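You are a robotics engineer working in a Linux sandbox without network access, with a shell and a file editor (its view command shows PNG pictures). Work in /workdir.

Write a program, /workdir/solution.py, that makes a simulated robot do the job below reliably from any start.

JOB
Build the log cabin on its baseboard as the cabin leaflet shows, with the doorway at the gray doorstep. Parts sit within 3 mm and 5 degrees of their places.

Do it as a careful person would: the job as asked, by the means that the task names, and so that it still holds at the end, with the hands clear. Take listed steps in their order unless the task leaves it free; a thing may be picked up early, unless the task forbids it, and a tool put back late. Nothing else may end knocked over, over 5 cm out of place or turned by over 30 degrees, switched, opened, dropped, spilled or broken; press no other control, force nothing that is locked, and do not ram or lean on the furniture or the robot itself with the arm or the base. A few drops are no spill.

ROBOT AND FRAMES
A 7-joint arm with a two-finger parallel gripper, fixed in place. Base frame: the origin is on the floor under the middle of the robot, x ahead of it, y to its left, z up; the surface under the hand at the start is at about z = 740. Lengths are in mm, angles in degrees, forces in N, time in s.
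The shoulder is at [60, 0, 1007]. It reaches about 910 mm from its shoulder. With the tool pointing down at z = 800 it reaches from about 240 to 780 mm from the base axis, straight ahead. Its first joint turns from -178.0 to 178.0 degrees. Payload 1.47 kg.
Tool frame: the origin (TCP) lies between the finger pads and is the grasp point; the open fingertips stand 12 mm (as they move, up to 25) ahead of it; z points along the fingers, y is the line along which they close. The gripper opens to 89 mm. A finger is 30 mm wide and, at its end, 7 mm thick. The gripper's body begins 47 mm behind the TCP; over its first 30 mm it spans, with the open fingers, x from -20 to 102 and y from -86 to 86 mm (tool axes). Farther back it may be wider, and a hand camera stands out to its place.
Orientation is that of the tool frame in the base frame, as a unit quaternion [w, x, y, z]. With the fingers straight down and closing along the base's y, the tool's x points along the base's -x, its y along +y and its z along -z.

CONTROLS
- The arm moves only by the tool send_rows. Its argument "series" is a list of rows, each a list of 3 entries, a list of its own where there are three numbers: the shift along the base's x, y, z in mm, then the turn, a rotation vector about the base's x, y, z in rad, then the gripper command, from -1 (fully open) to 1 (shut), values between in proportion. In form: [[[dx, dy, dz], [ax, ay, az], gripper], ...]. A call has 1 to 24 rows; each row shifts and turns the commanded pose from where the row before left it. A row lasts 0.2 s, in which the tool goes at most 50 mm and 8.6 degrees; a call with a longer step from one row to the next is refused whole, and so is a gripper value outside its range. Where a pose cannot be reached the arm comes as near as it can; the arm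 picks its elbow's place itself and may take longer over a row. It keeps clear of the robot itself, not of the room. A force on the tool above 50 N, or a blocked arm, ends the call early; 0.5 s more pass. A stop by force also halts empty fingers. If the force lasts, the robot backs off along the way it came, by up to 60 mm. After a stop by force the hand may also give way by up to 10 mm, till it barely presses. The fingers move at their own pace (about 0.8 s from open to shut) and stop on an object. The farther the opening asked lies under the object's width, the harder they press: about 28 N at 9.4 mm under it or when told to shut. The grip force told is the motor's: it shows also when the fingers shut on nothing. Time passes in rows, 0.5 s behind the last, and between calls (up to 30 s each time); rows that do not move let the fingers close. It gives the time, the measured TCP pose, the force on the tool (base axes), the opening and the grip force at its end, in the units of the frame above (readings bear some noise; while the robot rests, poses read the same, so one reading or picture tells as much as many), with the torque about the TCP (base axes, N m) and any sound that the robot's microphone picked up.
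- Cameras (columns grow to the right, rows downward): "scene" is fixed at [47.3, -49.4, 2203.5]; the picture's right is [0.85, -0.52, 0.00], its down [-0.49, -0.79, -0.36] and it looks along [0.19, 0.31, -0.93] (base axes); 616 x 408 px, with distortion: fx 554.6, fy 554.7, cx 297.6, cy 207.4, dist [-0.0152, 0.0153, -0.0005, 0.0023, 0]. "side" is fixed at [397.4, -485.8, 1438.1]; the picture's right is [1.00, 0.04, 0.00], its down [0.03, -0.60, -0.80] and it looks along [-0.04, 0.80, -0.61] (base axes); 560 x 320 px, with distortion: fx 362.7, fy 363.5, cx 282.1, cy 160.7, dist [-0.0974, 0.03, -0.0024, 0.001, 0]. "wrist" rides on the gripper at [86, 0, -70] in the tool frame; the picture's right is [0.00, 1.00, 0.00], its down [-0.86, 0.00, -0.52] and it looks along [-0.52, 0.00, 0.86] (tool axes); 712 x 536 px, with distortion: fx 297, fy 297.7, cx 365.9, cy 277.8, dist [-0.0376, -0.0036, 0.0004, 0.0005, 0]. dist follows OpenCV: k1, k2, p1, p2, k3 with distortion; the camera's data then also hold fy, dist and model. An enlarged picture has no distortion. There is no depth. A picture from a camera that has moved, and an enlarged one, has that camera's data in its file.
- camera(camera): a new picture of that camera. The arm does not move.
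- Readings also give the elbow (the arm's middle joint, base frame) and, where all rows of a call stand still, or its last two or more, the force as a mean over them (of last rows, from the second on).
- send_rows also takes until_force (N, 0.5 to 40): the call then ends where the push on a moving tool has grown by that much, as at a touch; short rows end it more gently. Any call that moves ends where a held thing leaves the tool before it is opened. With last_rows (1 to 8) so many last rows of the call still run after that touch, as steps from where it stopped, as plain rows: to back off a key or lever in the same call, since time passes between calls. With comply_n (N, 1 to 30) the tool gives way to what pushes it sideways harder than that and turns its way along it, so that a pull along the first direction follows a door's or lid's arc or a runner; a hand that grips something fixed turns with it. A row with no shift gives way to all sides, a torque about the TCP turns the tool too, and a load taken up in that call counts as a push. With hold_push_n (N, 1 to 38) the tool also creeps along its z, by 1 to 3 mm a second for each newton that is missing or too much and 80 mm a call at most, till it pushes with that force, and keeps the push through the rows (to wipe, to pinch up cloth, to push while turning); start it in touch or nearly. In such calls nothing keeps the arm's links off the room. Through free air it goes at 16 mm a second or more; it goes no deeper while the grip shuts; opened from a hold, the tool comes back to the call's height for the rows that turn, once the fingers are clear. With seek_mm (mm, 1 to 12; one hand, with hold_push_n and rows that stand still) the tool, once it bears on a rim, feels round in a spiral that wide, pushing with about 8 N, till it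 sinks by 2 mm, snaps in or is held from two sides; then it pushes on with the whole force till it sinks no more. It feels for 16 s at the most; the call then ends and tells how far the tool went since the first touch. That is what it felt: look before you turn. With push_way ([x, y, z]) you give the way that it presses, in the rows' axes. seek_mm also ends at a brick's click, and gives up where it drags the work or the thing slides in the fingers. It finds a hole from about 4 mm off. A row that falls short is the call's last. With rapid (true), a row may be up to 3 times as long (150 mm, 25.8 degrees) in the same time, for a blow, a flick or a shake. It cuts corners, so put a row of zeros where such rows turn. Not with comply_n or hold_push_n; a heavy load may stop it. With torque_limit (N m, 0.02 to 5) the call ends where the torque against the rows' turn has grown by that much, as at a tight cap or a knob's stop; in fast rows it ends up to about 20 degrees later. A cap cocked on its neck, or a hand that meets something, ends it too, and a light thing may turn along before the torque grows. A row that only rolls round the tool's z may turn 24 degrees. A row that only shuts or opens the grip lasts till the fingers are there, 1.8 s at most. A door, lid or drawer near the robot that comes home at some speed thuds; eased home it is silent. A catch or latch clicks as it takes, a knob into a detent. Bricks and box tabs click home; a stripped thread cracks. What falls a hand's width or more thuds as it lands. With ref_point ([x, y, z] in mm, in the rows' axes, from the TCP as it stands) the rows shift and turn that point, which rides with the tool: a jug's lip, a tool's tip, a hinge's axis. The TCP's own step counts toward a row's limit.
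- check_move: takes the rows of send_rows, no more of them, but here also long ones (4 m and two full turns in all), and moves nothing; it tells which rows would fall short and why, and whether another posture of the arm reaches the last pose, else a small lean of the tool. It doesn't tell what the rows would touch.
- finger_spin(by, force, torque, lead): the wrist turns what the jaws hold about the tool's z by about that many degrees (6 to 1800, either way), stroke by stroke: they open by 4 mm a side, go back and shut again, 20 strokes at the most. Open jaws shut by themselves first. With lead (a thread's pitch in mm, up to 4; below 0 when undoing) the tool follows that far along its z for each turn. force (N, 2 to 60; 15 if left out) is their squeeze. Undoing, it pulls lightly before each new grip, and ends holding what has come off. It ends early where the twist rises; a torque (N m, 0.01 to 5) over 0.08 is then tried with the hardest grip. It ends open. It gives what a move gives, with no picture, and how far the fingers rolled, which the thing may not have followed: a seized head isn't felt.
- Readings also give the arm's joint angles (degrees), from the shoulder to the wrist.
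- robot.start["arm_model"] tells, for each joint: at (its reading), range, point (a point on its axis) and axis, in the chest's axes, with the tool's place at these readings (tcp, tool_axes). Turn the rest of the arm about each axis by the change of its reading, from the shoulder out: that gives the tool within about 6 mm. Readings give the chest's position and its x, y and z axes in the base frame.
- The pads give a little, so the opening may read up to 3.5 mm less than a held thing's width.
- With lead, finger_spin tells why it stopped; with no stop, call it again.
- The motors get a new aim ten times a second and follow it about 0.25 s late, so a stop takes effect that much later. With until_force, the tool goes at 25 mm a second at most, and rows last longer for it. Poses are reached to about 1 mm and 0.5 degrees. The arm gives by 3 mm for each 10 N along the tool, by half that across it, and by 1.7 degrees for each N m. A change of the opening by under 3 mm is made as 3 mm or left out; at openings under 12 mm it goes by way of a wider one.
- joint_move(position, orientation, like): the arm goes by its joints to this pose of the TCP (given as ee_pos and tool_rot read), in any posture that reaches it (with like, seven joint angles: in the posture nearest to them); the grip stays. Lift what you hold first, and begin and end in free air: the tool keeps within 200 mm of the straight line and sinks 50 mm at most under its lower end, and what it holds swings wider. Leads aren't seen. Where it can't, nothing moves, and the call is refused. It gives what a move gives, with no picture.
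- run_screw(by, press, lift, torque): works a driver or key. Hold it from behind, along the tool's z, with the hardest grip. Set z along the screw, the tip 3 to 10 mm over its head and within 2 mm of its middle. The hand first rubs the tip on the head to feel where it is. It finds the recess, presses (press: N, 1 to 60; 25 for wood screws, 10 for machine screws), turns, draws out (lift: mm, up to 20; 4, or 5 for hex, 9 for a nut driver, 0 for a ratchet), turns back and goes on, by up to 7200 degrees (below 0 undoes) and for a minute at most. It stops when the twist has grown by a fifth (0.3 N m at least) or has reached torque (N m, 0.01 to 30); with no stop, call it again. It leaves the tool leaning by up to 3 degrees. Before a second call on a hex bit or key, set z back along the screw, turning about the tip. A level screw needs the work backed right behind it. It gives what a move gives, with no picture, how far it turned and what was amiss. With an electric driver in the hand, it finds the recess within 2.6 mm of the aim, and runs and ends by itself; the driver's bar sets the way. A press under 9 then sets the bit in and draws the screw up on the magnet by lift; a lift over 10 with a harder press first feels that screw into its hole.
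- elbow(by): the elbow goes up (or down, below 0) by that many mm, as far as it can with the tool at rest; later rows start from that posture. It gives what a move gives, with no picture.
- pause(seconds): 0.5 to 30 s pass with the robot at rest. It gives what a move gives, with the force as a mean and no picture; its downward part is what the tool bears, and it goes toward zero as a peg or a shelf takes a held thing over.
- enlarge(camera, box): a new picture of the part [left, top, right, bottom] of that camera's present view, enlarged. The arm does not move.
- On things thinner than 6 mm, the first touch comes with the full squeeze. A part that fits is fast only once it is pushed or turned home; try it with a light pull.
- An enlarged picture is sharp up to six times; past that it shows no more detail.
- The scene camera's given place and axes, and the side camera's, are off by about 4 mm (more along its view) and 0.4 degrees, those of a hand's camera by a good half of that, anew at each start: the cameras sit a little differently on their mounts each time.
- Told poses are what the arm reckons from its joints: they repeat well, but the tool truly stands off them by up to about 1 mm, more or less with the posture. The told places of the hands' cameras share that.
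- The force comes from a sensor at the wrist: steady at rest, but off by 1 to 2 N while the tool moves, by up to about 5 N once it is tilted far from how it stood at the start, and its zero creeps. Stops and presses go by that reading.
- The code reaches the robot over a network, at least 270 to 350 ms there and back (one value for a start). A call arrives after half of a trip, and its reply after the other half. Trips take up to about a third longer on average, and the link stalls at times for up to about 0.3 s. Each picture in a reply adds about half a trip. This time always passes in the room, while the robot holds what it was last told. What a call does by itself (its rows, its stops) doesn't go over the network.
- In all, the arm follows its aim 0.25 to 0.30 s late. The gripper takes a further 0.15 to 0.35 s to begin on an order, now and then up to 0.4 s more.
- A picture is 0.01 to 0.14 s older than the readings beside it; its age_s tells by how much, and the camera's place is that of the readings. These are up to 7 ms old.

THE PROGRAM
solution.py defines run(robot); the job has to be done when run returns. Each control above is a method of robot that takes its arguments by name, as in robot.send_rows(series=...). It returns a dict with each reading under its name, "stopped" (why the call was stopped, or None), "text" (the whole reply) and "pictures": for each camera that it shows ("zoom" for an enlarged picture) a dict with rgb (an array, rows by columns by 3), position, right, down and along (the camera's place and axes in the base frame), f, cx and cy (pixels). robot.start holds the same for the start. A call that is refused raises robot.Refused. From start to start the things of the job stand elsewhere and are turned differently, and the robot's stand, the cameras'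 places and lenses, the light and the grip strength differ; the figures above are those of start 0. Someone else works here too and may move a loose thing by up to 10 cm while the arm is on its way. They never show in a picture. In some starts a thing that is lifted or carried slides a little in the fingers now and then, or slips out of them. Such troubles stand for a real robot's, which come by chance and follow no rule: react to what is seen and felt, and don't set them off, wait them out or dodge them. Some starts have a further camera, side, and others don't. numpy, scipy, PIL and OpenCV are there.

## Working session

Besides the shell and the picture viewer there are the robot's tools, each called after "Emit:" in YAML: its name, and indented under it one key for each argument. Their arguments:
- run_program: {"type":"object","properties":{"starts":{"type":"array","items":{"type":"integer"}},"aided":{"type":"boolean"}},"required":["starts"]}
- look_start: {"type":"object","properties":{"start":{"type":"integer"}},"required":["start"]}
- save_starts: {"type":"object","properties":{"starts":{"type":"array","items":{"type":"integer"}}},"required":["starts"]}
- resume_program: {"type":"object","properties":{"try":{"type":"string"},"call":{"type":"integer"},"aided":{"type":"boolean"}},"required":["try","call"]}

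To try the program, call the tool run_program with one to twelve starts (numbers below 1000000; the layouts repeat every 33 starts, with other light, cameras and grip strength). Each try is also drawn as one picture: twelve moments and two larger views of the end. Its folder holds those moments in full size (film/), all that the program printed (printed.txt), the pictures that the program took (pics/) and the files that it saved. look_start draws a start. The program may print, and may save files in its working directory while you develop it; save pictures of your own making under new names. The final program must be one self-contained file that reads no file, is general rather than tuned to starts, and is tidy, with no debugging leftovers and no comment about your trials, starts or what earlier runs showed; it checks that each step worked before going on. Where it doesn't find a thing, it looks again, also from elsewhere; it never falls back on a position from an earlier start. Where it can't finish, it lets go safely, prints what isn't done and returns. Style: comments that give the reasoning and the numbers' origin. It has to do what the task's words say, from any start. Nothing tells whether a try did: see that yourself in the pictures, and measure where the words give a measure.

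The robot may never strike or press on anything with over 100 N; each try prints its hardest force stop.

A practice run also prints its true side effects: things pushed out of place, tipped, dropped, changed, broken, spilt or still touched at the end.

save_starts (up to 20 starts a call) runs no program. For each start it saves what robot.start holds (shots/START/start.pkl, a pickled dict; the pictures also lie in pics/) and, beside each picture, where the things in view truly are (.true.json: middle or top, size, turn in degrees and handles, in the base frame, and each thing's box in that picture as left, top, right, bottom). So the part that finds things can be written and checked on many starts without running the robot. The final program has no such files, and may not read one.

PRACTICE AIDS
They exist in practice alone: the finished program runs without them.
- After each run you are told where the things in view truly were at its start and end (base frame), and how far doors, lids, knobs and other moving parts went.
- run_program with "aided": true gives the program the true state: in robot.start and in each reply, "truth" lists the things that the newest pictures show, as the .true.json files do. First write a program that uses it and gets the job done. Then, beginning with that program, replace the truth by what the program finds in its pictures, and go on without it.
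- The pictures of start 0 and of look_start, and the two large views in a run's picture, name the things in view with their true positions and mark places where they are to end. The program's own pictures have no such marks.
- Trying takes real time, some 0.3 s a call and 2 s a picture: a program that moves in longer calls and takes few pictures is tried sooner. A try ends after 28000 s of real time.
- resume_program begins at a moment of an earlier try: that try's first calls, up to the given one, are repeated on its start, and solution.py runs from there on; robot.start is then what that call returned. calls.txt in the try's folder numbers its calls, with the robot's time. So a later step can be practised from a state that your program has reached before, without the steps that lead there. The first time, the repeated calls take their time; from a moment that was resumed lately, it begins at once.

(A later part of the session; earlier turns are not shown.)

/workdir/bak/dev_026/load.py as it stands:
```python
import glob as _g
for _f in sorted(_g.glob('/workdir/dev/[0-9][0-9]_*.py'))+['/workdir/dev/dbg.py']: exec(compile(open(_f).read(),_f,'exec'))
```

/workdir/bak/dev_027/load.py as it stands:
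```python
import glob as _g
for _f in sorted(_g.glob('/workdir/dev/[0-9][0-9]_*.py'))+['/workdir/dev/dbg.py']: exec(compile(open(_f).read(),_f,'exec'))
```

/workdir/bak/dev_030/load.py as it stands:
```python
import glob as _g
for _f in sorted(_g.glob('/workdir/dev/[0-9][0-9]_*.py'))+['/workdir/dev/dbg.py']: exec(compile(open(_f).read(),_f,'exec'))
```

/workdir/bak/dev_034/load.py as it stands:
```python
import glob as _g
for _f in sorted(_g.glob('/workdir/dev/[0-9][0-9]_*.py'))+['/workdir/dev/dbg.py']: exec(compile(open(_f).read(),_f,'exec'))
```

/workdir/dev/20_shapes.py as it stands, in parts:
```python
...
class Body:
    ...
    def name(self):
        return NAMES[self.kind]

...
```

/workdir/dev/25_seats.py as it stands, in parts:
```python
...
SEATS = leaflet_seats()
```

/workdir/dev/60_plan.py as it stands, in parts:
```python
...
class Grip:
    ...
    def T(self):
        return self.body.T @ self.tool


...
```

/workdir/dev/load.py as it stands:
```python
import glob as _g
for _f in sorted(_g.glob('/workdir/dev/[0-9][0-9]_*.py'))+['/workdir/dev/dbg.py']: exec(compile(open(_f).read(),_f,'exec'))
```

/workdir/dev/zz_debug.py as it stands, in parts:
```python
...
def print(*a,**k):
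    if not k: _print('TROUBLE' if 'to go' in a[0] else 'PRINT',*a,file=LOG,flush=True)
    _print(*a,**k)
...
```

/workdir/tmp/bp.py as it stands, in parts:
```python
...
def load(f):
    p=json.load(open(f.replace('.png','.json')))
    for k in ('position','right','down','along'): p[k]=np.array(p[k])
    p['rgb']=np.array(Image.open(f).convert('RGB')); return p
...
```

Emit:
run_program:
  starts: [3,6,7,8,10,27,29,32]

```text
start 3: the program ran to its end; ended at 1469 s after 809 calls; force stops 0; side effects: none; picture: runs/034_start3/film.png
truly, at the start (base frame, mm): cabin baseboard middle [304.0, 470.0, 755.0], turned -49.0 degrees; end wall log middle [-100.0, 597.0, 759.0], turned -43.0 degrees; end wall log middle [7.0, 497.0, 759.0], turned -43.0 degrees; doorway log middle [132.0, 627.0, 759.0], turned -40.0 degrees; doorway log middle [204.0, 655.0, 759.0], turned 47.0 degrees; long wall log middle [16.0, 673.0, 759.0], turned -43.0 degrees; end wall log middle [-69.0, 630.0, 759.0], turned -43.0 degrees; end wall log middle [37.0, 530.0, 759.0], turned -43.0 degrees; doorway log middle [545.0, 65.0, 759.0], turned 115.0 degrees; doorway log middle [648.0, 170.0, 759.0], turned 99.0 degrees; long wall log middle [-7.0, 774.0, 759.0], turned 140.0 degrees; end wall log middle [-39.0, 662.0, 759.0], turned -43.0 degrees; end wall log middle [68.0, 563.0, 759.0], turned -43.0 degrees; long wall log middle [78.0, 739.0, 759.0], turned -43.0 degrees; long wall log middle [108.0, 772.0, 759.0], turned -43.0 degrees; cabin gable middle [523.0, 296.0, 775.0], turned -46.0 degrees
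truly, at the end (base frame, mm): cabin baseboard middle [304.0, 470.0, 755.0], turned -49.0 degrees; end wall log middle [360.0, 418.0, 790.0], turned -139.0 degrees; end wall log middle [259.0, 532.0, 771.0], turned -139.0 degrees; doorway log middle [243.0, 493.0, 800.0], turned -49.0 degrees; doorway log middle [319.0, 407.0, 800.0], turned 132.0 degrees; long wall log middle [338.0, 500.0, 780.0], turned 131.0 degrees; end wall log middle [260.0, 532.0, 809.0], turned -139.0 degrees; end wall log middle [360.0, 418.0, 771.0], turned -139.0 degrees; doorway log middle [243.0, 493.0, 780.0], turned -48.0 degrees; doorway log middle [319.0, 407.0, 780.0], turned 131.0 degrees; long wall log middle [282.0, 450.0, 819.0], turned -49.0 degrees; end wall log middle [361.0, 418.0, 809.0], turned -139.0 degrees; end wall log middle [259.0, 532.0, 790.0], turned -139.0 degrees; long wall log middle [339.0, 500.0, 800.0], turned 131.0 degrees; long wall log middle [339.0, 500.0, 819.0], turned -49.0 degrees; cabin gable middle [260.0, 532.0, 845.0], turned 41.0 degrees
With 8 parts to go: the long log has slid in the fingers.
With 7 parts to go: the long log has slid in the fingers.
The cabin is built; each part was seen in its seat.

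start 6: the program ran to its end; ended at 1329 s after 784 calls; force stops 0; side effects: none; picture: runs/034_start6/film.png
truly, at the start (base frame, mm): cabin baseboard middle [446.0, 372.0, 755.0], turned -46.0 degrees; end wall log middle [2.0, 563.0, 759.0], turned -21.0 degrees; end wall log middle [166.0, 426.0, 759.0], turned -43.0 degrees; doorway log middle [341.0, 512.0, 759.0], turned -147.0 degrees; doorway log middle [364.0, 583.0, 759.0], turned 47.0 degrees; long wall log middle [175.0, 602.0, 759.0], turned -43.0 degrees; end wall log middle [90.0, 559.0, 759.0], turned -43.0 degrees; end wall log middle [197.0, 459.0, 759.0], turned -43.0 degrees; doorway log middle [699.0, 26.0, 759.0], turned -111.0 degrees; doorway log middle [803.0, 101.0, 759.0], turned -178.0 degrees; long wall log middle [206.0, 635.0, 759.0], turned -43.0 degrees; end wall log middle [121.0, 592.0, 759.0], turned -43.0 degrees; end wall log middle [227.0, 492.0, 759.0], turned -43.0 degrees; long wall log middle [237.0, 668.0, 759.0], turned -43.0 degrees; long wall log middle [268.0, 701.0, 759.0], turned -43.0 degrees; cabin gable middle [669.0, 240.0, 775.0], turned -48.0 degrees
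truly, at the end (base frame, mm): cabin baseboard middle [446.0, 372.0, 755.0], turned -46.0 degrees; end wall log middle [397.0, 432.0, 809.0], turned -136.0 degrees; end wall log middle [398.0, 432.0, 771.0], turned -136.0 degrees; doorway log middle [383.0, 392.0, 780.0], turned -46.0 degrees; doorway log middle [383.0, 393.0, 800.0], turned -46.0 degrees; long wall log middle [478.0, 404.0, 780.0], turned 134.0 degrees; end wall log middle [503.0, 323.0, 790.0], turned -135.0 degrees; end wall log middle [504.0, 323.0, 771.0], turned -136.0 degrees; doorway log middle [464.0, 310.0, 780.0], turned 134.0 degrees; doorway log middle [464.0, 309.0, 800.0], turned 134.0 degrees; long wall log middle [478.0, 404.0, 800.0], turned 134.0 degrees; end wall log middle [503.0, 323.0, 809.0], turned -136.0 degrees; end wall log middle [398.0, 433.0, 790.0], turned -136.0 degrees; long wall log middle [478.0, 403.0, 819.0], turned 134.0 degrees; long wall log middle [423.0, 350.0, 819.0], turned 134.0 degrees; cabin gable middle [398.0, 431.0, 845.0], turned 44.0 degrees
The cabin is built; each part was seen in its seat.

start 7: the program ran to its end; ended at 2413 s after 1421 calls; force stops 0; side effects: none; picture: runs/034_start7/film.png
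truly, at the start (base frame, mm): cabin baseboard middle [399.0, -50.0, 755.0], turned -101.0 degrees; end wall log middle [269.0, 334.0, 759.0], turned -88.0 degrees; end wall log middle [274.0, 188.0, 759.0], turned -88.0 degrees; doorway log middle [425.0, 156.0, 759.0], turned 2.0 degrees; doorway log middle [525.0, 159.0, 759.0], turned 2.0 degrees; long wall log middle [405.0, 306.0, 759.0], turned -88.0 degrees; end wall log middle [314.0, 400.0, 759.0], turned -86.0 degrees; end wall log middle [313.0, 197.0, 759.0], turned -84.0 degrees; doorway log middle [235.0, -482.0, 755.0], turned 132.0 degrees; doorway log middle [381.0, -471.0, 759.0], turned 35.0 degrees; long wall log middle [450.0, 307.0, 759.0], turned -88.0 degrees; end wall log middle [359.0, 337.0, 759.0], turned -88.0 degrees; end wall log middle [364.0, 191.0, 759.0], turned -88.0 degrees; long wall log middle [495.0, 308.0, 759.0], turned -88.0 degrees; long wall log middle [548.0, 398.0, 759.0], turned 76.0 degrees; cabin gable middle [492.0, -302.0, 775.0], turned -85.0 degrees
truly, at the end (base frame, mm): cabin baseboard middle [399.0, -50.0, 755.0], turned -101.0 degrees; end wall log middle [394.0, -126.0, 790.0], turned 169.0 degrees; end wall log middle [421.0, 23.0, 771.0], turned 169.0 degrees; doorway log middle [381.0, 12.0, 780.0], turned -100.0 degrees; doorway log middle [359.0, -101.0, 780.0], turned 79.0 degrees; long wall log middle [445.0, -59.0, 780.0], turned 79.0 degrees; end wall log middle [395.0, -126.0, 809.0], turned 170.0 degrees; end wall log middle [393.0, -126.0, 771.0], turned 169.0 degrees; doorway log middle [382.0, 12.0, 800.0], turned -101.0 degrees; doorway log middle [361.0, -101.0, 800.0], turned 79.0 degrees; long wall log middle [446.0, -58.0,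 800.0], turned 79.0 degrees; end wall log middle [423.0, 23.0, 809.0], turned 169.0 degrees; end wall log middle [422.0, 23.0, 790.0], turned 170.0 degrees; long wall log middle [446.0, -58.0, 819.0], turned 79.0 degrees; long wall log middle [371.0, -44.0, 819.0], turned 79.0 degrees; cabin gable middle [422.0, 24.0, 845.0], turned -11.0 degrees
With 19 parts to go: the end log isn't where it was seen.
With 19 parts to go: the end log isn't where it was seen.
With 2 parts to go: stopped in row 4: the held thing left the tool; the commanded pose is now the measured one.
With 2 parts to go: the upper back roof slat isn't to be seen in its seat.
With 2 parts to go: the baseboard isn't where it was seen.
With 2 parts to go: there is no free way for the hand.
With 2 parts to go: the roof slat isn't where it was seen.
With 2 parts to go: the fingers shut to 0 mm on the roof slat.
With 2 parts to go: the fingers shut to 0 mm on the roof slat.
With 1 parts to go: stopped in row 21: the held thing left the tool; the commanded pose is now the measured one.
With 1 parts to go: there is no free way for the hand.
The cabin is built; each part was seen in its seat.

start 8: the program ran to its end; ended at 1789 s after 998 calls; force stops 0; side effects: none; picture: runs/034_start8/film.png
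truly, at the start (base frame, mm): cabin baseboard middle [318.0, 417.0, 755.0], turned -45.0 degrees; end wall log middle [-83.0, 587.0, 759.0], turned -47.0 degrees; end wall log middle [56.0, 463.0, 759.0], turned -45.0 degrees; doorway log middle [188.0, 544.0, 759.0], turned 45.0 degrees; doorway log middle [258.0, 615.0, 759.0], turned 45.0 degrees; long wall log middle [71.0, 639.0, 759.0], turned -45.0 degrees; end wall log middle [-16.0, 598.0, 759.0], turned -45.0 degrees; end wall log middle [88.0, 495.0, 759.0], turned -45.0 degrees; doorway log middle [524.0, 40.0, 759.0], turned 49.0 degrees; doorway log middle [591.0, 115.0, 759.0], turned 49.0 degrees; long wall log middle [103.0, 671.0, 759.0], turned -45.0 degrees; end wall log middle [16.0, 630.0, 759.0], turned -45.0 degrees; end wall log middle [119.0, 527.0, 759.0], turned -45.0 degrees; long wall log middle [134.0, 703.0, 759.0], turned -45.0 degrees; long wall log middle [166.0, 735.0, 759.0], turned -45.0 degrees; cabin gable middle [534.0, 292.0, 775.0], turned -41.0 degrees
truly, at the end (base frame, mm): cabin baseboard middle [318.0, 417.0, 755.0], turned -45.0 degrees; end wall log middle [272.0, 478.0, 809.0], turned -135.0 degrees; end wall log middle [270.0, 477.0, 771.0], turned -135.0 degrees; doorway log middle [258.0, 439.0, 800.0], turned -45.0 degrees; doorway log middle [339.0, 355.0, 800.0], turned 137.0 degrees; long wall log middle [351.0, 451.0, 780.0], turned 135.0 degrees; end wall log middle [379.0, 370.0, 790.0], turned -133.0 degrees; end wall log middle [378.0, 370.0, 771.0], turned -134.0 degrees; doorway log middle [257.0, 438.0, 780.0], turned -45.0 degrees; doorway log middle [339.0, 355.0, 780.0], turned 136.0 degrees; long wall log middle [351.0, 451.0, 800.0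], turned 135.0 degrees; end wall log middle [378.0, 370.0, 809.0], turned -134.0 degrees; end wall log middle [271.0, 479.0, 790.0], turned -135.0 degrees; long wall log middle [352.0, 451.0, 819.0], turned 135.0 degrees; long wall log middle [299.0, 397.0, 819.0], turned 135.0 degrees; cabin gable middle [272.0, 478.0, 845.0], turned 45.0 degrees
With 1 parts to go: the upper front roof slat isn't to be seen in its seat.
With 1 parts to go: the roof slat isn't where it was seen.
With 4 parts to go: there is no room to set the roof slat down.
With 4 parts to go: there is no room to set the roof slat down.
With 4 parts to go: there is no room to set the roof slat down.
With 4 parts to go: there is no room to set the roof slat down.
With 4 parts to go: there is no room to set the roof slat down.
With 4 parts to go: there is no room to set the roof slat down.
With 4 parts to go: there is no room to set the roof slat down.
With 4 parts to go: there is no room to set the roof slat down.
With 4 parts to go: there is no room to set the roof slat down.
With 4 parts to go: there is no room to set the roof slat down.
Not done: lower back roof slat, lower front roof slat, upper back roof slat, upper front roof slat.

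start 10: the program ran to its end; ended at 1323 s after 763 calls; force stops 0; side effects: none; picture: runs/034_start10/film.png
truly, at the start (base frame, mm): cabin baseboard middle [500.0, 122.0, 755.0], turned -85.0 degrees; end wall log middle [314.0, 550.0, 759.0], turned -94.0 degrees; end wall log middle [316.0, 346.0, 759.0], turned -91.0 degrees; doorway log middle [466.0, 307.0, 759.0], turned -1.0 degrees; doorway log middle [566.0, 305.0, 759.0], turned -1.0 degrees; long wall log middle [453.0, 457.0, 759.0], turned -91.0 degrees; end wall log middle [365.0, 532.0, 759.0], turned 75.0 degrees; end wall log middle [361.0, 345.0, 759.0], turned -91.0 degrees; doorway log middle [374.0, -322.0, 759.0], turned 9.0 degrees; doorway log middle [569.0, -310.0, 759.0], turned 93.0 degrees; long wall log middle [498.0, 456.0, 759.0], turned -91.0 degrees; end wall log middle [408.0, 490.0, 759.0], turned -91.0 degrees; end wall log middle [406.0, 345.0, 759.0], turned -91.0 degrees; long wall log middle [543.0, 456.0, 759.0], turned -91.0 degrees; long wall log middle [588.0, 455.0, 759.0], turned -91.0 degrees; cabin gable middle [532.0, -137.0, 775.0], turned -85.0 degrees
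truly, at the end (base frame, mm): cabin baseboard middle [500.0, 122.0, 755.0], turned -85.0 degrees; end wall log middle [503.0, 199.0, 809.0], turned -175.0 degrees; end wall log middle [502.0, 198.0, 771.0], turned -175.0 degrees; doorway log middle [475.0, 61.0, 780.0], turned 94.0 degrees; doorway log middle [466.0, 176.0, 800.0], turned -86.0 degrees; long wall log middle [546.0, 125.0, 780.0], turned 95.0 degrees; end wall log middle [515.0, 47.0, 809.0], turned 5.0 degrees; end wall log middle [515.0, 46.0, 771.0], turned -175.0 degrees; doorway log middle [466.0, 176.0, 780.0], turned -85.0 degrees; doorway log middle [476.0, 61.0, 800.0], turned 94.0 degrees; long wall log middle [546.0, 126.0, 800.0], turned 95.0 degrees; end wall log middle [515.0, 46.0, 790.0], turned -175.0 degrees; end wall log middle [502.0, 198.0, 790.0], turned -175.0 degrees; long wall log middle [546.0, 126.0, 819.0], turned 95.0 degrees; long wall log middle [471.0, 119.0, 819.0], turned 95.0 degrees; cabin gable middle [503.0, 199.0, 845.0], turned 5.0 degrees
The cabin is built; each part was seen in its seat.

start 27: the program ran to its end; ended at 1444 s after 794 calls; force stops 0; side effects: none; picture: runs/034_start27/film.png
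truly, at the start (base frame, mm): cabin baseboard middle [382.0, 472.0, 755.0], turned -38.0 degrees; end wall log middle [-23.0, 610.0, 759.0], turned -45.0 degrees; end wall log middle [80.0, 507.0, 759.0], turned -45.0 degrees; doorway log middle [215.0, 574.0, 759.0], turned 152.0 degrees; doorway log middle [283.0, 658.0, 759.0], turned 45.0 degrees; long wall log middle [95.0, 682.0, 759.0], turned -45.0 degrees; end wall log middle [8.0, 642.0, 759.0], turned -45.0 degrees; end wall log middle [142.0, 500.0, 759.0], turned 134.0 degrees; doorway log middle [514.0, -3.0, 747.0], turned 128.0 degrees; doorway log middle [627.0, 95.0, 759.0], turned -120.0 degrees; long wall log middle [127.0, 714.0, 759.0], turned -45.0 degrees; end wall log middle [40.0, 674.0, 759.0], turned -45.0 degrees; end wall log middle [144.0, 571.0, 759.0], turned -45.0 degrees; long wall log middle [159.0, 746.0, 759.0], turned -45.0 degrees; long wall log middle [191.0, 778.0, 759.0], turned -45.0 degrees; cabin gable middle [579.0, 317.0, 775.0], turned -41.0 degrees
truly, at the end (base frame, mm): cabin baseboard middle [382.0, 472.0, 755.0], turned -38.0 degrees; end wall log middle [446.0, 433.0, 790.0], turned -128.0 degrees; end wall log middle [447.0, 432.0, 771.0], turned -128.0 degrees; doorway log middle [409.0, 414.0, 780.0], turned 142.0 degrees; doorway log middle [318.0, 484.0, 800.0], turned -38.0 degrees; long wall log middle [409.0, 509.0, 780.0], turned 142.0 degrees; end wall log middle [326.0, 526.0, 809.0], turned -128.0 degrees; end wall log middle [326.0, 525.0, 771.0], turned 53.0 degrees; doorway log middle [408.0, 414.0, 800.0], turned 142.0 degrees; doorway log middle [318.0, 484.0, 780.0], turned -37.0 degrees; long wall log middle [409.0, 509.0, 800.0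], turned 142.0 degrees; end wall log middle [446.0, 433.0, 809.0], turned -128.0 degrees; end wall log middle [326.0, 525.0, 790.0], turned -127.0 degrees; long wall log middle [409.0, 510.0, 819.0], turned 142.0 degrees; long wall log middle [363.0, 450.0, 819.0], turned -38.0 degrees; cabin gable middle [326.0, 525.0, 845.0], turned 52.0 degrees
The cabin is built; each part was seen in its seat.

start 29: the program ran to its end; ended at 2309 s after 1296 calls; force stops 0; side effects: none; picture: runs/034_start29/film.png
truly, at the start (base frame, mm): cabin baseboard middle [464.0, 62.0, 755.0], turned -90.0 degrees; end wall log middle [341.0, 547.0, 747.0], turned 173.0 degrees; end wall log middle [315.0, 302.0, 759.0], turned -90.0 degrees; doorway log middle [454.0, 244.0, 759.0], turned 69.0 degrees; doorway log middle [592.0, 251.0, 759.0], turned -73.0 degrees; long wall log middle [450.0, 415.0, 759.0], turned -90.0 degrees; end wall log middle [360.0, 448.0, 759.0], turned -90.0 degrees; end wall log middle [360.0, 302.0, 759.0], turned -90.0 degrees; doorway log middle [336.0, -336.0, 759.0], turned 1.0 degrees; doorway log middle [434.0, -365.0, 759.0], turned -54.0 degrees; long wall log middle [495.0, 415.0, 759.0], turned -90.0 degrees; end wall log middle [405.0, 448.0, 759.0], turned -90.0 degrees; end wall log middle [405.0, 302.0, 759.0], turned -90.0 degrees; long wall log middle [540.0, 415.0, 759.0], turned -90.0 degrees; long wall log middle [585.0, 415.0, 759.0], turned -90.0 degrees; cabin gable middle [528.0, -173.0, 775.0], turned -89.0 degrees
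truly, at the end (base frame, mm): cabin baseboard middle [413.0, 75.0, 755.0], turned -82.0 degrees; end wall log middle [431.0, 1.0, 809.0], turned 8.0 degrees; end wall log middle [410.0, 151.0, 771.0], turned -172.0 degrees; doorway log middle [391.0, 14.0, 780.0], turned 98.0 degrees; doorway log middle [391.0, 14.0, 800.0], turned 98.0 degrees; long wall log middle [458.0, 81.0, 780.0], turned 98.0 degrees; end wall log middle [431.0, 1.0, 790.0], turned -172.0 degrees; end wall log middle [431.0, 1.0, 771.0], turned -172.0 degrees; doorway log middle [375.0, 127.0, 780.0], turned -83.0 degrees; doorway log middle [375.0, 128.0, 800.0], turned -82.0 degrees; long wall log middle [458.0, 82.0, 800.0], turned 98.0 degrees; end wall log middle [410.0, 152.0, 809.0], turned -172.0 degrees; end wall log middle [410.0, 151.0, 790.0], turned -172.0 degrees; long wall log middle [457.0, 82.0, 819.0], turned 98.0 degrees; long wall log middle [382.0, 72.0, 819.0], turned 98.0 degrees; cabin gable middle [409.0, 152.0, 845.0], turned 8.0 degrees
With 20 parts to go: the fingers didn't meet the baseboard.
With 1 parts to go: stopped in row 11: the held thing left the tool; the commanded pose is now the measured one.
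With 1 parts to go: stopped in row 9: the force on the tool changed by as much as was asked; the commanded pose now lies on the row's line, as far along as the tool got.
With 1 parts to go: stopped in row 9: the force on the tool changed by as much as was asked; the commanded pose now lies on the row's line, as far along as the tool got.
With 1 parts to go: stopped in row 9: the force on the tool changed by as much as was asked; the commanded pose now lies on the row's line, as far along as the tool got.
With 1 parts to go: stopped in row 9: the force on the tool changed by as much as was asked; the commanded pose now lies on the row's line, as far along as the tool got.
With 1 parts to go: stopped in row 9: the force on the tool changed by as much as was asked; the commanded pose now lies on the row's line, as far along as the tool got.
With 1 parts to go: stopped in row 9: the force on the tool changed by as much as was asked; the commanded pose now lies on the row's line, as far along as the tool got.
With 1 parts to go: stopped in row 9: the force on the tool changed by as much as was asked; the commanded pose now lies on the row's line, as far along as the tool got.
With 1 parts to go: stopped in row 9: the force on the tool changed by as much as was asked; the commanded pose now lies on the row's line, as far along as the tool got.
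With 1 parts to go: stopped in row 9: the force on the tool changed by as much as was asked; the commanded pose now lies on the row's line, as far along as the tool got.
Not done: upper front roof slat.

start 32: the program ran to its end; ended at 3974 s after 2210 calls; force stops 0; side effects: none; picture: runs/034_start32/film.png
truly, at the start (base frame, mm): cabin baseboard middle [385.0, 474.0, 755.0], turned -44.0 degrees; end wall log middle [-24.0, 662.0, 759.0], turned -49.0 degrees; end wall log middle [123.0, 536.0, 759.0], turned -47.0 degrees; doorway log middle [258.0, 612.0, 759.0], turned 43.0 degrees; doorway log middle [349.0, 676.0, 759.0], turned -114.0 degrees; long wall log middle [145.0, 711.0, 759.0], turned -47.0 degrees; end wall log middle [57.0, 674.0, 759.0], turned -47.0 degrees; end wall log middle [156.0, 567.0, 759.0], turned -47.0 degrees; doorway log middle [655.0, 79.0, 747.0], turned -131.0 degrees; doorway log middle [713.0, 242.0, 759.0], turned -44.0 degrees; long wall log middle [178.0, 742.0, 759.0], turned -47.0 degrees; end wall log middle [90.0, 705.0, 759.0], turned -47.0 degrees; end wall log middle [189.0, 598.0, 759.0], turned -47.0 degrees; long wall log middle [211.0, 773.0, 759.0], turned -47.0 degrees; long wall log middle [244.0, 803.0, 759.0], turned -47.0 degrees; cabin gable middle [617.0, 344.0, 775.0], turned -47.0 degrees
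truly, at the end (base frame, mm): cabin baseboard middle [385.0, 474.0, 755.0], turned -44.0 degrees; end wall log middle [447.0, 428.0, 790.0], turned -134.0 degrees; end wall log middle [337.0, 533.0, 771.0], turned -134.0 degrees; doorway log middle [325.0, 493.0, 780.0], turned -44.0 degrees; doorway log middle [325.0, 494.0, 800.0], turned -44.0 degrees; long wall log middle [418.0, 508.0, 780.0], turned 136.0 degrees; end wall log middle [338.0, 535.0, 809.0], turned -134.0 degrees; end wall log middle [446.0, 427.0, 771.0], turned -134.0 degrees; doorway log middle [407.0, 414.0, 800.0], turned 136.0 degrees; doorway log middle [407.0, 413.0, 780.0], turned 136.0 degrees; long wall log middle [418.0, 509.0, 800.0], turned 136.0 degrees; end wall log middle [446.0, 429.0, 809.0], turned -134.0 degrees; end wall log middle [338.0, 534.0, 790.0], turned -133.0 degrees; long wall log middle [419.0, 510.0, 819.0], turned -44.0 degrees; long wall log middle [366.0, 456.0, 819.0], turned -44.0 degrees; cabin gable middle [338.0, 536.0, 845.0], turned 46.0 degrees
With 3 parts to go: the lower front roof slat isn't to be seen in its seat.
With 3 parts to go: the fingers shut to 0 mm on the roof slat.
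With 3 parts to go: the lower front roof slat isn't to be seen in its seat.
With 3 parts to go: the fingers shut to 0 mm on the roof slat.
With 3 parts to go: the lower front roof slat isn't to be seen in its seat.
With 3 parts to go: the lower front roof slat isn't to be seen in its seat.
With 3 parts to go: the fingers shut to 0 mm on the roof slat.
With 3 parts to go: the fingers shut to 0 mm on the roof slat.
With 3 parts to go: the lower front roof slat isn't to be seen in its seat.
Not done: lower front roof slat, upper back roof slat, upper front roof slat.
```

```bash
cd /workdir; for s in 8 32; do echo "#### $s"; sed -n '/fetch lower back/,$p' runs/034_start$s/log.txt | grep -v "^   to \|^   at \|stock: \| fetch" | sed 's/  */ /g' | cut -c1-150 | head -$((s==8?44:46)); done
```

```text
#### 8
589 examine slat [398. 114.7 759.5] yaw 138.6 pitch -0.0 roll -0.0 m 0.50
598 pick slat [397.4 114.1 759.5] yaw 138.6 pitch -0.0 roll -0.0 m 0.73 hold [-12. 0. 23.] lean 0 open 52.6 -> 32.8
601 line_up dhold [0.47, 0.11, -0.22, -0.0, 0.28, -0.09] m 0.75 dbase [-0.01, -0.01, 0.11] m 0.59
 h 0.2 False
614 == lower back roof slat off 0.70 [ 0.7 -1. 1.7 0.8 0. 0.2] m 0.75 t 1087
620 examine slat [435.9 157.2 759.5] yaw 138.6 pitch -0.0 roll -0.0 m 0.50
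630 pick slat [435.2 157.2 759.5] yaw 138.6 pitch -0.0 roll -0.0 m 0.71 hold [-12. 0. 23.] lean 0 open 52.6 -> 32.8
634 line_up dhold [-0.07, 0.07, -0.14, -0.0, 0.11, 0.07] m 0.74 dbase [0.1, 0.03, -0.07] m 0.60
 h -0.3 False
647 == lower front roof slat off 0.95 [ 1.6 2.3 -0.8 1. 0.2 0.1] m 0.77 t 1147
655 shove [379.1 303.7 867.6] [373.7 309.1 867.6]
662 == lower front roof slat off 0.83 [-0.1 2.4 -0.6 1.1 0.2 0.1] m 0.76 t 1174
670 examine slat [293.8 392. 847.8] yaw -44.8 pitch -0.0 roll 31.6 m 0.76
677 == lower front roof slat off 0.78 [-0. 2.2 -0.9 1. 0.3 0. ] m 0.77 t 1194
684 examine slat [473.4 199.9 759.5] yaw 138.6 pitch 0.0 roll -0.0 m 0.49
694 pick slat [473.2 200. 759.5] yaw 138.7 pitch 0.0 roll -0.0 m 0.72 hold [-12. 0. 23.] lean 0 open 52.6 -> 32.8
698 line_up dhold [-0.15, 0.04, -0.13, 0.0, 0.12, 0.09] m 0.76 dbase [-0.29, 0.01, -0.04] m 0.65
 h 0.0 False
711 == upper back roof slat off 0.57 [ 0.4 -0.8 1.5 0.7 -0.1 0.3] m 0.68 t 1254
718 examine slat [510.9 242.4 759.5] yaw 138.6 pitch 0.0 roll -0.0 m 0.56
728 pick slat [511. 242.9 759.5] yaw 138.4 pitch 0.0 roll -0.0 m 0.77 hold [-12. 0. 23.] lean 0 open 44.6 -> 32.8
733 line_up dhold [0.71, 0.08, -0.22, -0.0, 0.33, -0.02] m 0.71 dbase [-0.06, -0.09, 0.05] m 0.76
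 h -0.2 False
TROUBLE With 1 parts to go: the upper front roof slat isn't to be seen in its seat.
797 stock done: missing {} surplus {} ['slat [305.4 402.2 862.3] yaw -45.0 pitch -0.1 roll 12.3 m 0.67']
803 examine slat [305.6 402.3 862.2] yaw -45.0 pitch -0.0 roll 13.5 m 0.67
812 pick slat [305.6 401.7 862.2] yaw -44.9 pitch -0.0 roll 13.5 m 0.57 hold [-12. 0. 23.] lean 14 open 44.6 -> 32.8
815 line_up dhold [0.79, 0.1, -0.21, -0.0, 0.34, 0.08] m 0.73 dbase [0.16, -0.06, 0.03] m 0.74
 h -0.5 False
827 == upper front roof slat off 0.91 [ 0.6 2.6 -0.4 1.1 0.2 0.1] m 0.67 t 1458
833 examine slat [314.4 411.7 864.1] yaw -44.8 pitch 0.1 roll 31.9 m 0.68
839 == upper front roof slat off 0.84 [ 0.6 2.4 -0.4 -0.4 0.2 0.1] m 0.67 t 1474
847 shove [394.2 320.3 887.2] [366.5 347.8 887.2]
TROUBLE With 1 parts to go: the roof slat isn't where it was seen.
 short: from [ -9.2 403.2 1043.4 44.7 16.5 -14.9] [103.2, -22.8, 5.3, 131.4, -19.4, 61.3, 71.5] 
 short: from [ -91.2 485. 1043.2 44.7 16.5 -14.8] [161.3, -2.4, -44.8, 110.3, -24.7, 64.8, 81.0] 
 short: from [ -91.1 484.9 1043.1 44.7 16.5 -14.8] [161.3, -2.4, -44.8, 110.3, -24.7, 64.8, 81.0] 
 short: from [ -91.1 484.9 1043.1 44.7 16.5 -14.8] [161.3, -2.4, -44.8, 110.3, -24.7, 64.8, 81.0] 
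 ! 876 joint_move the arm was blocked (arm near the robot's body); the commanded pose is now the measured one [-0.1, 0.3, 0.6]
 unwind 876 [161.0, -2.2, -44.9, 109.7, -23.5, 65.1, 76.8] [158.0, -0.3, -44.8, 107.7, -22.0, 71.1, 62.9] clock: 1540.7
ee_pos: [-59.4, 479.1, 1040.1]
tool_rot: [-0.0
915 stock done: missing {} surplus {} ['slat [303.7 438.8 831.7] yaw -31.1 pitch -38.3 roll 33.1 m 0.59']
921 examine slat [303.9 438.8 831.8] yaw -31.0 pitch -38.3 roll 32.9 m 0.52
#### 32
671 examine slat [464.1 181.4 759.7] yaw 133.1 pitch -0.0 roll 0.0 m 0.54
680 pick slat [463.6 180.9 759.7] yaw 133.0 pitch -0.0 roll 0.0 m 0.73 hold [-12. 0. 23.] lean 0 open 52.6 -> 32.7
683 line_up dhold [0.17, 0.43, -0.33, -0.02, 0.53, 0.35] m 0.66 dbase [0.45, -0.05, -0.02] m 0.54
 h 0.3 False
695 == lower back roof slat off 0.81 [ 0.6 -1.9 1.4 0.8 0.1 -0.2] m 0.72 t 1278
701 examine slat [505.4 220.6 759.7] yaw 133.1 pitch -0.0 roll -0.0 m 0.55
710 pick slat [505.2 220.1 759.7] yaw 132.9 pitch -0.0 roll 0.0 m 0.71 hold [-12. 0. 23.] lean 0 open 52.6 -> 32.7
715 line_up dhold [-0.13, 0.59, -0.01, -0.01, -0.05, 0.25] m 0.76 dbase [-0.59, 0.4, -0.02] m 0.61
 h 0.5 False
TROUBLE With 3 parts to go: the lower front roof slat isn't to be seen in its seat.
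 unwind 774 [-62.7, -19.1, 117.7, 85.0, 16.7, 85.9, -11.1] [64.7, 10.7, 1.9, 85.3, -0.3, 84.1, 0.4] clock: 1424.4
ee_pos: [272.0, 486.1, 1079.7]
tool_rot: [0.0,
783 stock done: missing {} surplus {} ['slat [351.2 438.1 844.9] yaw 135.8 pitch 0.0 roll -11.4 m 0.69']
789 examine slat [351.5 438.4 844.8] yaw 135.8 pitch -0.1 roll -11.1 m 0.64
798 pick slat [350.8 438.8 844.8] yaw 136.0 pitch -0.1 roll -11.1 m 0.74 hold [-12. 0. 23.] lean 11 open 44.6 -> 32.7
802 line_up dhold [0.25, 0.54, -0.21, -0.02, 0.04, 0.19] m 0.76 dbase [-0.54, 0.37, 0.09] m 0.61
 h -0.2 False
814 == lower front roof slat off 1.00 [-0.6 2.6 -1.3 0.9 -0.3 0.1] m 0.76 t 1508
821 examine slat [360.3 449.8 847.6] yaw -44.1 pitch 0.3 roll 31.4 m 0.77
827 == lower front roof slat off 1.00 [-0.6 2.7 -1.2 1. -0.3 0.1] m 0.78 t 1527
836 pick slat [359.2 450.6 847.9] yaw -44.3 pitch 0.3 roll 30.8 m 0.77 hold [-12. 0. 23.] lean 31 open 44.6 -> 32.7
840 line_up dhold [0.78, 0.59, -0.27, -0.02, 0.37, 0.25] m 0.74 dbase [-0.17, -0.01, -0.01] m 0.61
 h -0.3 False
853 == lower front roof slat off 1.18 [ 2.1 2.6 -1.1 0.9 -0.3 0. ] m 0.77 t 1574
861 shove [446.9 361.6 867.9] [441. 367.2 867.9]
867 == lower front roof slat off 0.96 [ 0.7 2.2 -1.8 0.9 -0.3 -0.1] m 0.78 t 1601
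874 examine slat [361. 448.8 847.6] yaw -44.4 pitch 0.2 roll 31.3 m 0.78
881 == lower front roof slat off 0.94 [ 0.6 2.1 -1.8 0.8 -0.3 -0.1] m 0.78 t 1621
890 pick slat [360.4 449.9 847. ] yaw -44.5 pitch 0.3 roll 30.7 m 0.74 hold [-12. 0. 23.] lean 31 open 44.6 -> 32.7
893 line_up dhold [0.44, 0.59, -0.33, -0.02, 0.47, 0.29] m 0.73 dbase [-0.19, 0.01, 0.01] m 0.59
 h 1.0 False
905 == lower front roof slat off 1.66 [ 1.8 2.5 3.9 0.7 -0. 0.4] m 0.71 t 1666
911 examine slat [360.9 446.8 849.6] yaw -43.9 pitch 0.3 roll 19.9 m 0.77
917 == lower front roof slat off 1.48 [ 1.6 2.1 3.5 0.6 -0. 0.3] m 0.72 t 1683
TROUBLE With 3 parts to go: the fingers shut to 0 mm on the roof slat.
980 stock done: missing {} surplus {} ['slat [363.2 449.2 848.4] yaw 135.9 pitch -0.2 roll -31.6 m 0.71']
986 examine slat [363.4 449. 847.4] yaw 135.9 pitch -0.3 roll -31.4 m 0.75
992 == lower front roof slat off 1.19 [ 2. 2.7 -1.2 0.9 -0.2 0.1] m 0.75 t 1815
1000 shove [448.1 362.8 867.9] [442.3 368.3 867.9]
1006 == lower front roof slat off 1.00 [-0.3 2.6 -1.5 1. -0.2 0. ] m 0.72 t 1841
1015 pick slat [360.5 450.5 847.6] yaw 135.7 pitch -0.2 roll -30.8 m 0.78 hold [-12. 0. 23.] lean 31 open 44.6 -> 32.7
1019 line_up dhold [0.37, 0.58, -0.05, -0.01, -0.08, 0.22] m 0.76 dbase [-0.51, -0.39, 0.0] m 0.59
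 h 0.2 False
TROUBLE With 3 parts to go: the lower front roof slat isn't to be seen in its seat.
1083 stock done: missing {} surplus {} ['slat [353. 438.1 845.3] yaw 136.8 pitch -0.3 roll 168.2 m 0.61']
```

```bash
cd /workdir && cat > tmp/dr.py <<'E'
# per run: measured offsets of the parts in the baseboard's axes (first look at each seat)
exec(open('/workdir/dev/load.py').read())
import sys,re
names={s.name:s for s in SEATS}
for run in sorted(sum([glob.glob('runs/'+a) for a in sys.argv[1:]],[])):
    D={}
    for l in open(run+'/log.txt'):
        m=re.match(r'\d+ == (.*) off \S+ \[(.*)\]',l)
        if m and m[1] not in D: D[m[1]]=names[m[1]].T[:3,:3]@np.array(m[2].split(),float)[:3]
    print(run[5:].ljust(12),'x',' '.join('%4.1f'%D[s.name][0] if s.name in D else '   -' for s in SEATS))
    print(''.ljust(12),'y',' '.join('%4.1f'%D[s.name][1] if s.name in D else '   -' for s in SEATS))
print(''.ljust(14),' '.join((s.name[0]+s.kind[0]).rjust(4) for s in SEATS))
E
python3 tmp/dr.py "034*" "027*"; grep -h " map " runs/034_start{3,6,7,8,10,27,29,32}/log.txt | cut -c1-150
```

```text
027_start0   x -0.4  0.0  0.5  0.4 -0.1  0.6 -0.0  0.8  1.0  0.4 -0.8  0.3  0.9  0.4 -0.5  0.6 -0.7  0.5 -0.0  0.6
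             y -0.1  0.3 -0.9  1.1  0.6 -0.6 -0.3  0.0 -0.5  0.9 -0.7  0.4 -0.5  1.2  0.1 -0.4 -0.5  0.0 -0.7  0.5
027_start11  x -0.4  0.7 -0.6 -0.3 -0.5 -0.4 -0.3 -1.0  0.5 -0.8 -1.2 -1.0 -0.9 -1.0 -1.3  0.8 -0.5  1.1 -1.4  0.4
             y -0.2 -0.8  0.8 -0.1 -1.0 -0.3 -0.2  0.9 -0.3  0.5  0.6 -0.9  0.6 -0.2  0.3 -0.3 -0.2  0.4 -0.4  0.6
027_start13  x  0.3  0.2  0.0  0.1  0.5  0.3  0.1 -1.7 -0.1  0.3 -0.7  0.2  0.3  0.1 -0.6  1.0 -0.5 -0.6 -0.0  0.1
             y -0.6  0.7  0.5 -0.6  0.4 -0.4  0.1  1.0 -0.3 -0.5  0.0  0.6  0.8  0.9  0.3  0.6  0.3  0.7 -0.1  0.7
027_start2   x -0.7  0.2 -0.1  0.2 -0.8 -0.5  0.0 -0.3  0.9  0.1 -0.6 -0.1 -0.7  0.2 -0.4 -0.6  0.5 -0.9 -0.6 -0.9
             y  0.3 -0.2  0.2 -0.0  0.6 -0.1  0.2 -0.1 -0.1  0.7 -0.4 -0.1 -1.0 -0.1 -0.6 -0.1 -0.7 -0.1 -1.0  0.1
027_start22  x -0.0 -0.1  0.5  0.6 -0.6 -0.6  0.2 -0.6 -0.9 -0.2 -0.6  0.5 -0.4 -0.4 -0.5 -0.1 -0.3 -0.9 -0.1 -0.5
             y -0.1  0.4  0.1  0.2  0.7 -0.9 -0.4  0.3  0.0  0.5 -0.4 -0.0 -0.7  0.0 -0.1  0.4 -0.2  0.1 -0.5  0.2
027_start25  x -0.0 -0.3 -1.1 -0.3 -0.1 -1.0  0.1 -0.7 -0.9 -1.2 -0.6  0.6 -0.3  0.1 -1.3    -    -    -    -    -
             y -0.7 -0.4  0.3  0.7 -0.9 -0.6 -0.6  0.2  0.9 -0.3 -0.3 -0.4 -0.2  0.4  0.2    -    -    -    -    -
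027_start28  x -0.9  0.7 -0.7  0.3 -0.1  0.6  0.5 -0.6  0.5  0.2 -0.6  0.5  0.4  1.1 -0.2 -0.4  2.2 -1.0  1.3 -1.3
             y  0.5 -0.4 -0.6  0.5  0.6  1.1 -0.2  0.3 -0.6  0.1  0.8  0.3  0.7 -0.2  1.4  0.6  0.3  0.4 -0.2  0.6
027_start9   x -0.3  0.2 -1.2  0.6 -0.2 -0.1 -0.5 -1.0  0.2  0.1 -1.1 -0.3 -1.3 -1.3  0.2  0.1 -0.3  0.2 -0.1 -0.8
             y -0.6 -0.4  0.5  0.7 -0.1 -0.9 -1.0 -1.3  0.2 -0.5 -0.3 -0.5 -1.0 -0.4 -0.3  0.4 -0.0  0.4 -0.2  0.5
034_start10  x -0.5  0.7 -0.6  0.4  1.0 -0.7  1.2  0.4 -0.0  0.5 -0.3  0.5 -0.7 -0.3 -1.2  0.6 -0.9  2.2 -0.9  1.1
             y  0.0 -0.0 -0.3  0.7  0.8  0.8 -0.4  0.6 -0.2  0.4  0.3 -0.3 -0.1  0.7  1.1 -0.2  0.2  0.6 -0.3  0.8
034_start27  x -0.5 -0.3 -1.2 -0.4 -0.7 -0.7 -0.5 -0.3 -0.5 -1.1 -0.9 -1.1 -1.4 -1.7 -1.0  0.4 -2.1  1.2  0.1  0.0
             y  0.3 -0.5 -0.1  0.5  0.5 -0.4  0.3 -0.1  0.0  0.4 -0.2 -0.4  0.2  0.5 -0.1  0.7  0.5  0.7  0.1  0.8
034_start29  x -0.6  0.0 -0.9 -0.0 -0.5  0.1 -0.4 -1.1 -0.8  0.2 -0.6  0.0 -1.4 -1.5 -1.5  1.2 -0.6  0.9  0.7    -
             y -0.6  0.4 -0.6 -0.7  0.2 -0.8 -0.3  0.9  0.1  0.4 -0.4  0.2 -0.8  0.4 -1.2 -0.4 -1.1 -0.4 -1.3    -
034_start3   x -0.5 -0.3 -1.2 -0.5 -0.1 -0.4 -0.3  0.6 -0.6 -0.2 -0.2  0.2 -0.7  0.7  0.0  0.4 -0.2  2.1  0.3  0.4
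             y -0.7 -0.4 -0.9  0.2  0.6 -0.6 -0.5 -0.8  0.2  0.2  0.0 -0.5  0.5  0.3  0.1 -0.1 -0.2  0.1 -0.7  0.3
034_start32  x -0.7 -0.0  0.2  1.3  0.4  0.5  0.4 -0.8  1.7  0.6  0.4  0.3 -0.5 -0.1 -1.0  0.5 -0.6 -0.6    -    -
             y -0.6 -0.1  0.2 -0.3  1.3  0.3 -0.2  1.8 -1.0  1.5 -0.6  1.0  2.0  1.0  2.0  1.4  2.3  2.9    -    -
034_start6   x -0.5 -0.4 -0.3 -0.0 -0.3 -1.3  0.3 -1.6 -1.2  0.2 -1.6  0.1 -0.8 -0.5 -0.3  0.3 -0.6 -0.5  0.2 -0.2
             y  0.5  0.0 -0.6 -0.4 -1.3 -1.5 -1.2 -2.1 -0.3 -1.0 -0.6 -0.7 -1.0 -2.1 -1.4 -0.2 -0.0  0.3 -0.4  0.3
034_start7   x -0.7  0.4 -0.6 -0.1  0.5  0.1  0.2 -0.2  0.2 -0.5 -1.6 -1.1 -0.7 -0.2 -1.3  1.0 -1.2  0.4  0.1 -0.6
             y -0.3 -0.7 -0.4  0.3  0.8 -0.4 -0.6 -0.4 -0.2 -0.3 -1.8 -1.4 -1.8 -1.6 -1.7 -0.7 -1.6 -0.8 -1.5  0.2
034_start8   x -0.1  0.4 -1.0  0.9 -0.5 -0.3 -0.1 -1.4 -0.1 -0.1 -1.5 -0.6 -0.6  0.2 -0.2 -0.4 -0.7  1.6 -0.4  0.6
             y  0.1  0.2  0.3  0.7  0.5  1.3  0.0  0.9  0.8  0.8  1.2  0.7  0.9  1.8  1.6  2.1  1.7  2.4  1.4  2.5
                 le   re   bl   ld   rd   le   re   bl   ld   rd   le   re   bl   fl   lg   rg   ls   ls   us   us
58 map base [303.4 468.5 756.7] yaw -48.8 pitch -0.0 roll -0.1 m 0.71 mount [3.11, 1.94, -1.42, -0.11, -0.28, 0.06] tz 741.2 boards 2 lumps 3 {'long':
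61 map base [445.2 370.3 756.1] yaw -45.8 pitch -0.0 roll -0.2 m 0.73 mount [0.5, -1.33, -2.34, 0.1, 0.24, -0.04] tz 740.6 boards 2 lumps 3 {'long': 4
62 map base [398.8 -50.6 755.7] yaw -100.5 pitch -0.0 roll 0.1 m 0.75 mount [-3.06, 1.66, -0.06, -0.4, 0.12, 0.0] tz 740.2 boards 2 lumps 3 {'long': 4
64 map base [319.2 416.4 755. ] yaw -45.0 pitch 0.0 roll -0.0 m 0.73 mount [0.58, -1.3, -5.29, -0.04, -0.06, -0.16] tz 739.5 boards 2 lumps 3 {'long':
60 map base [499.4 122.4 755.8] yaw -85.0 pitch 0.0 roll -0.1 m 0.72 mount [-2.39, 0.47, -2.13, -0.25, 0.14, 0.09] tz 740.3 boards 2 lumps 2 {'long': 
59 map base [381.2 471.1 756.3] yaw -37.6 pitch -0.1 roll -0.1 m 0.76 mount [0.64, -0.98, -1.25, 0.0, 0.03, 0.12] tz 740.9 boards 2 lumps 2 {'long': 4
128 map base [413.1  74.  755.9] yaw -82.3 pitch 0.0 roll 0.1 m 0.71 mount [1.03, 0.99, -3.06, 0.01, 0.21, -0.07] tz 740.4 boards 2 lumps 3 {'long': 4
63 map base [384.5 474.1 755.2] yaw -44.0 pitch -0.1 roll -0.1 m 0.65 mount [-1.66, -1.28, -1.57, -0.07, -0.27, -0.05] tz 739.7 boards 2 lumps 3 {'lon
```

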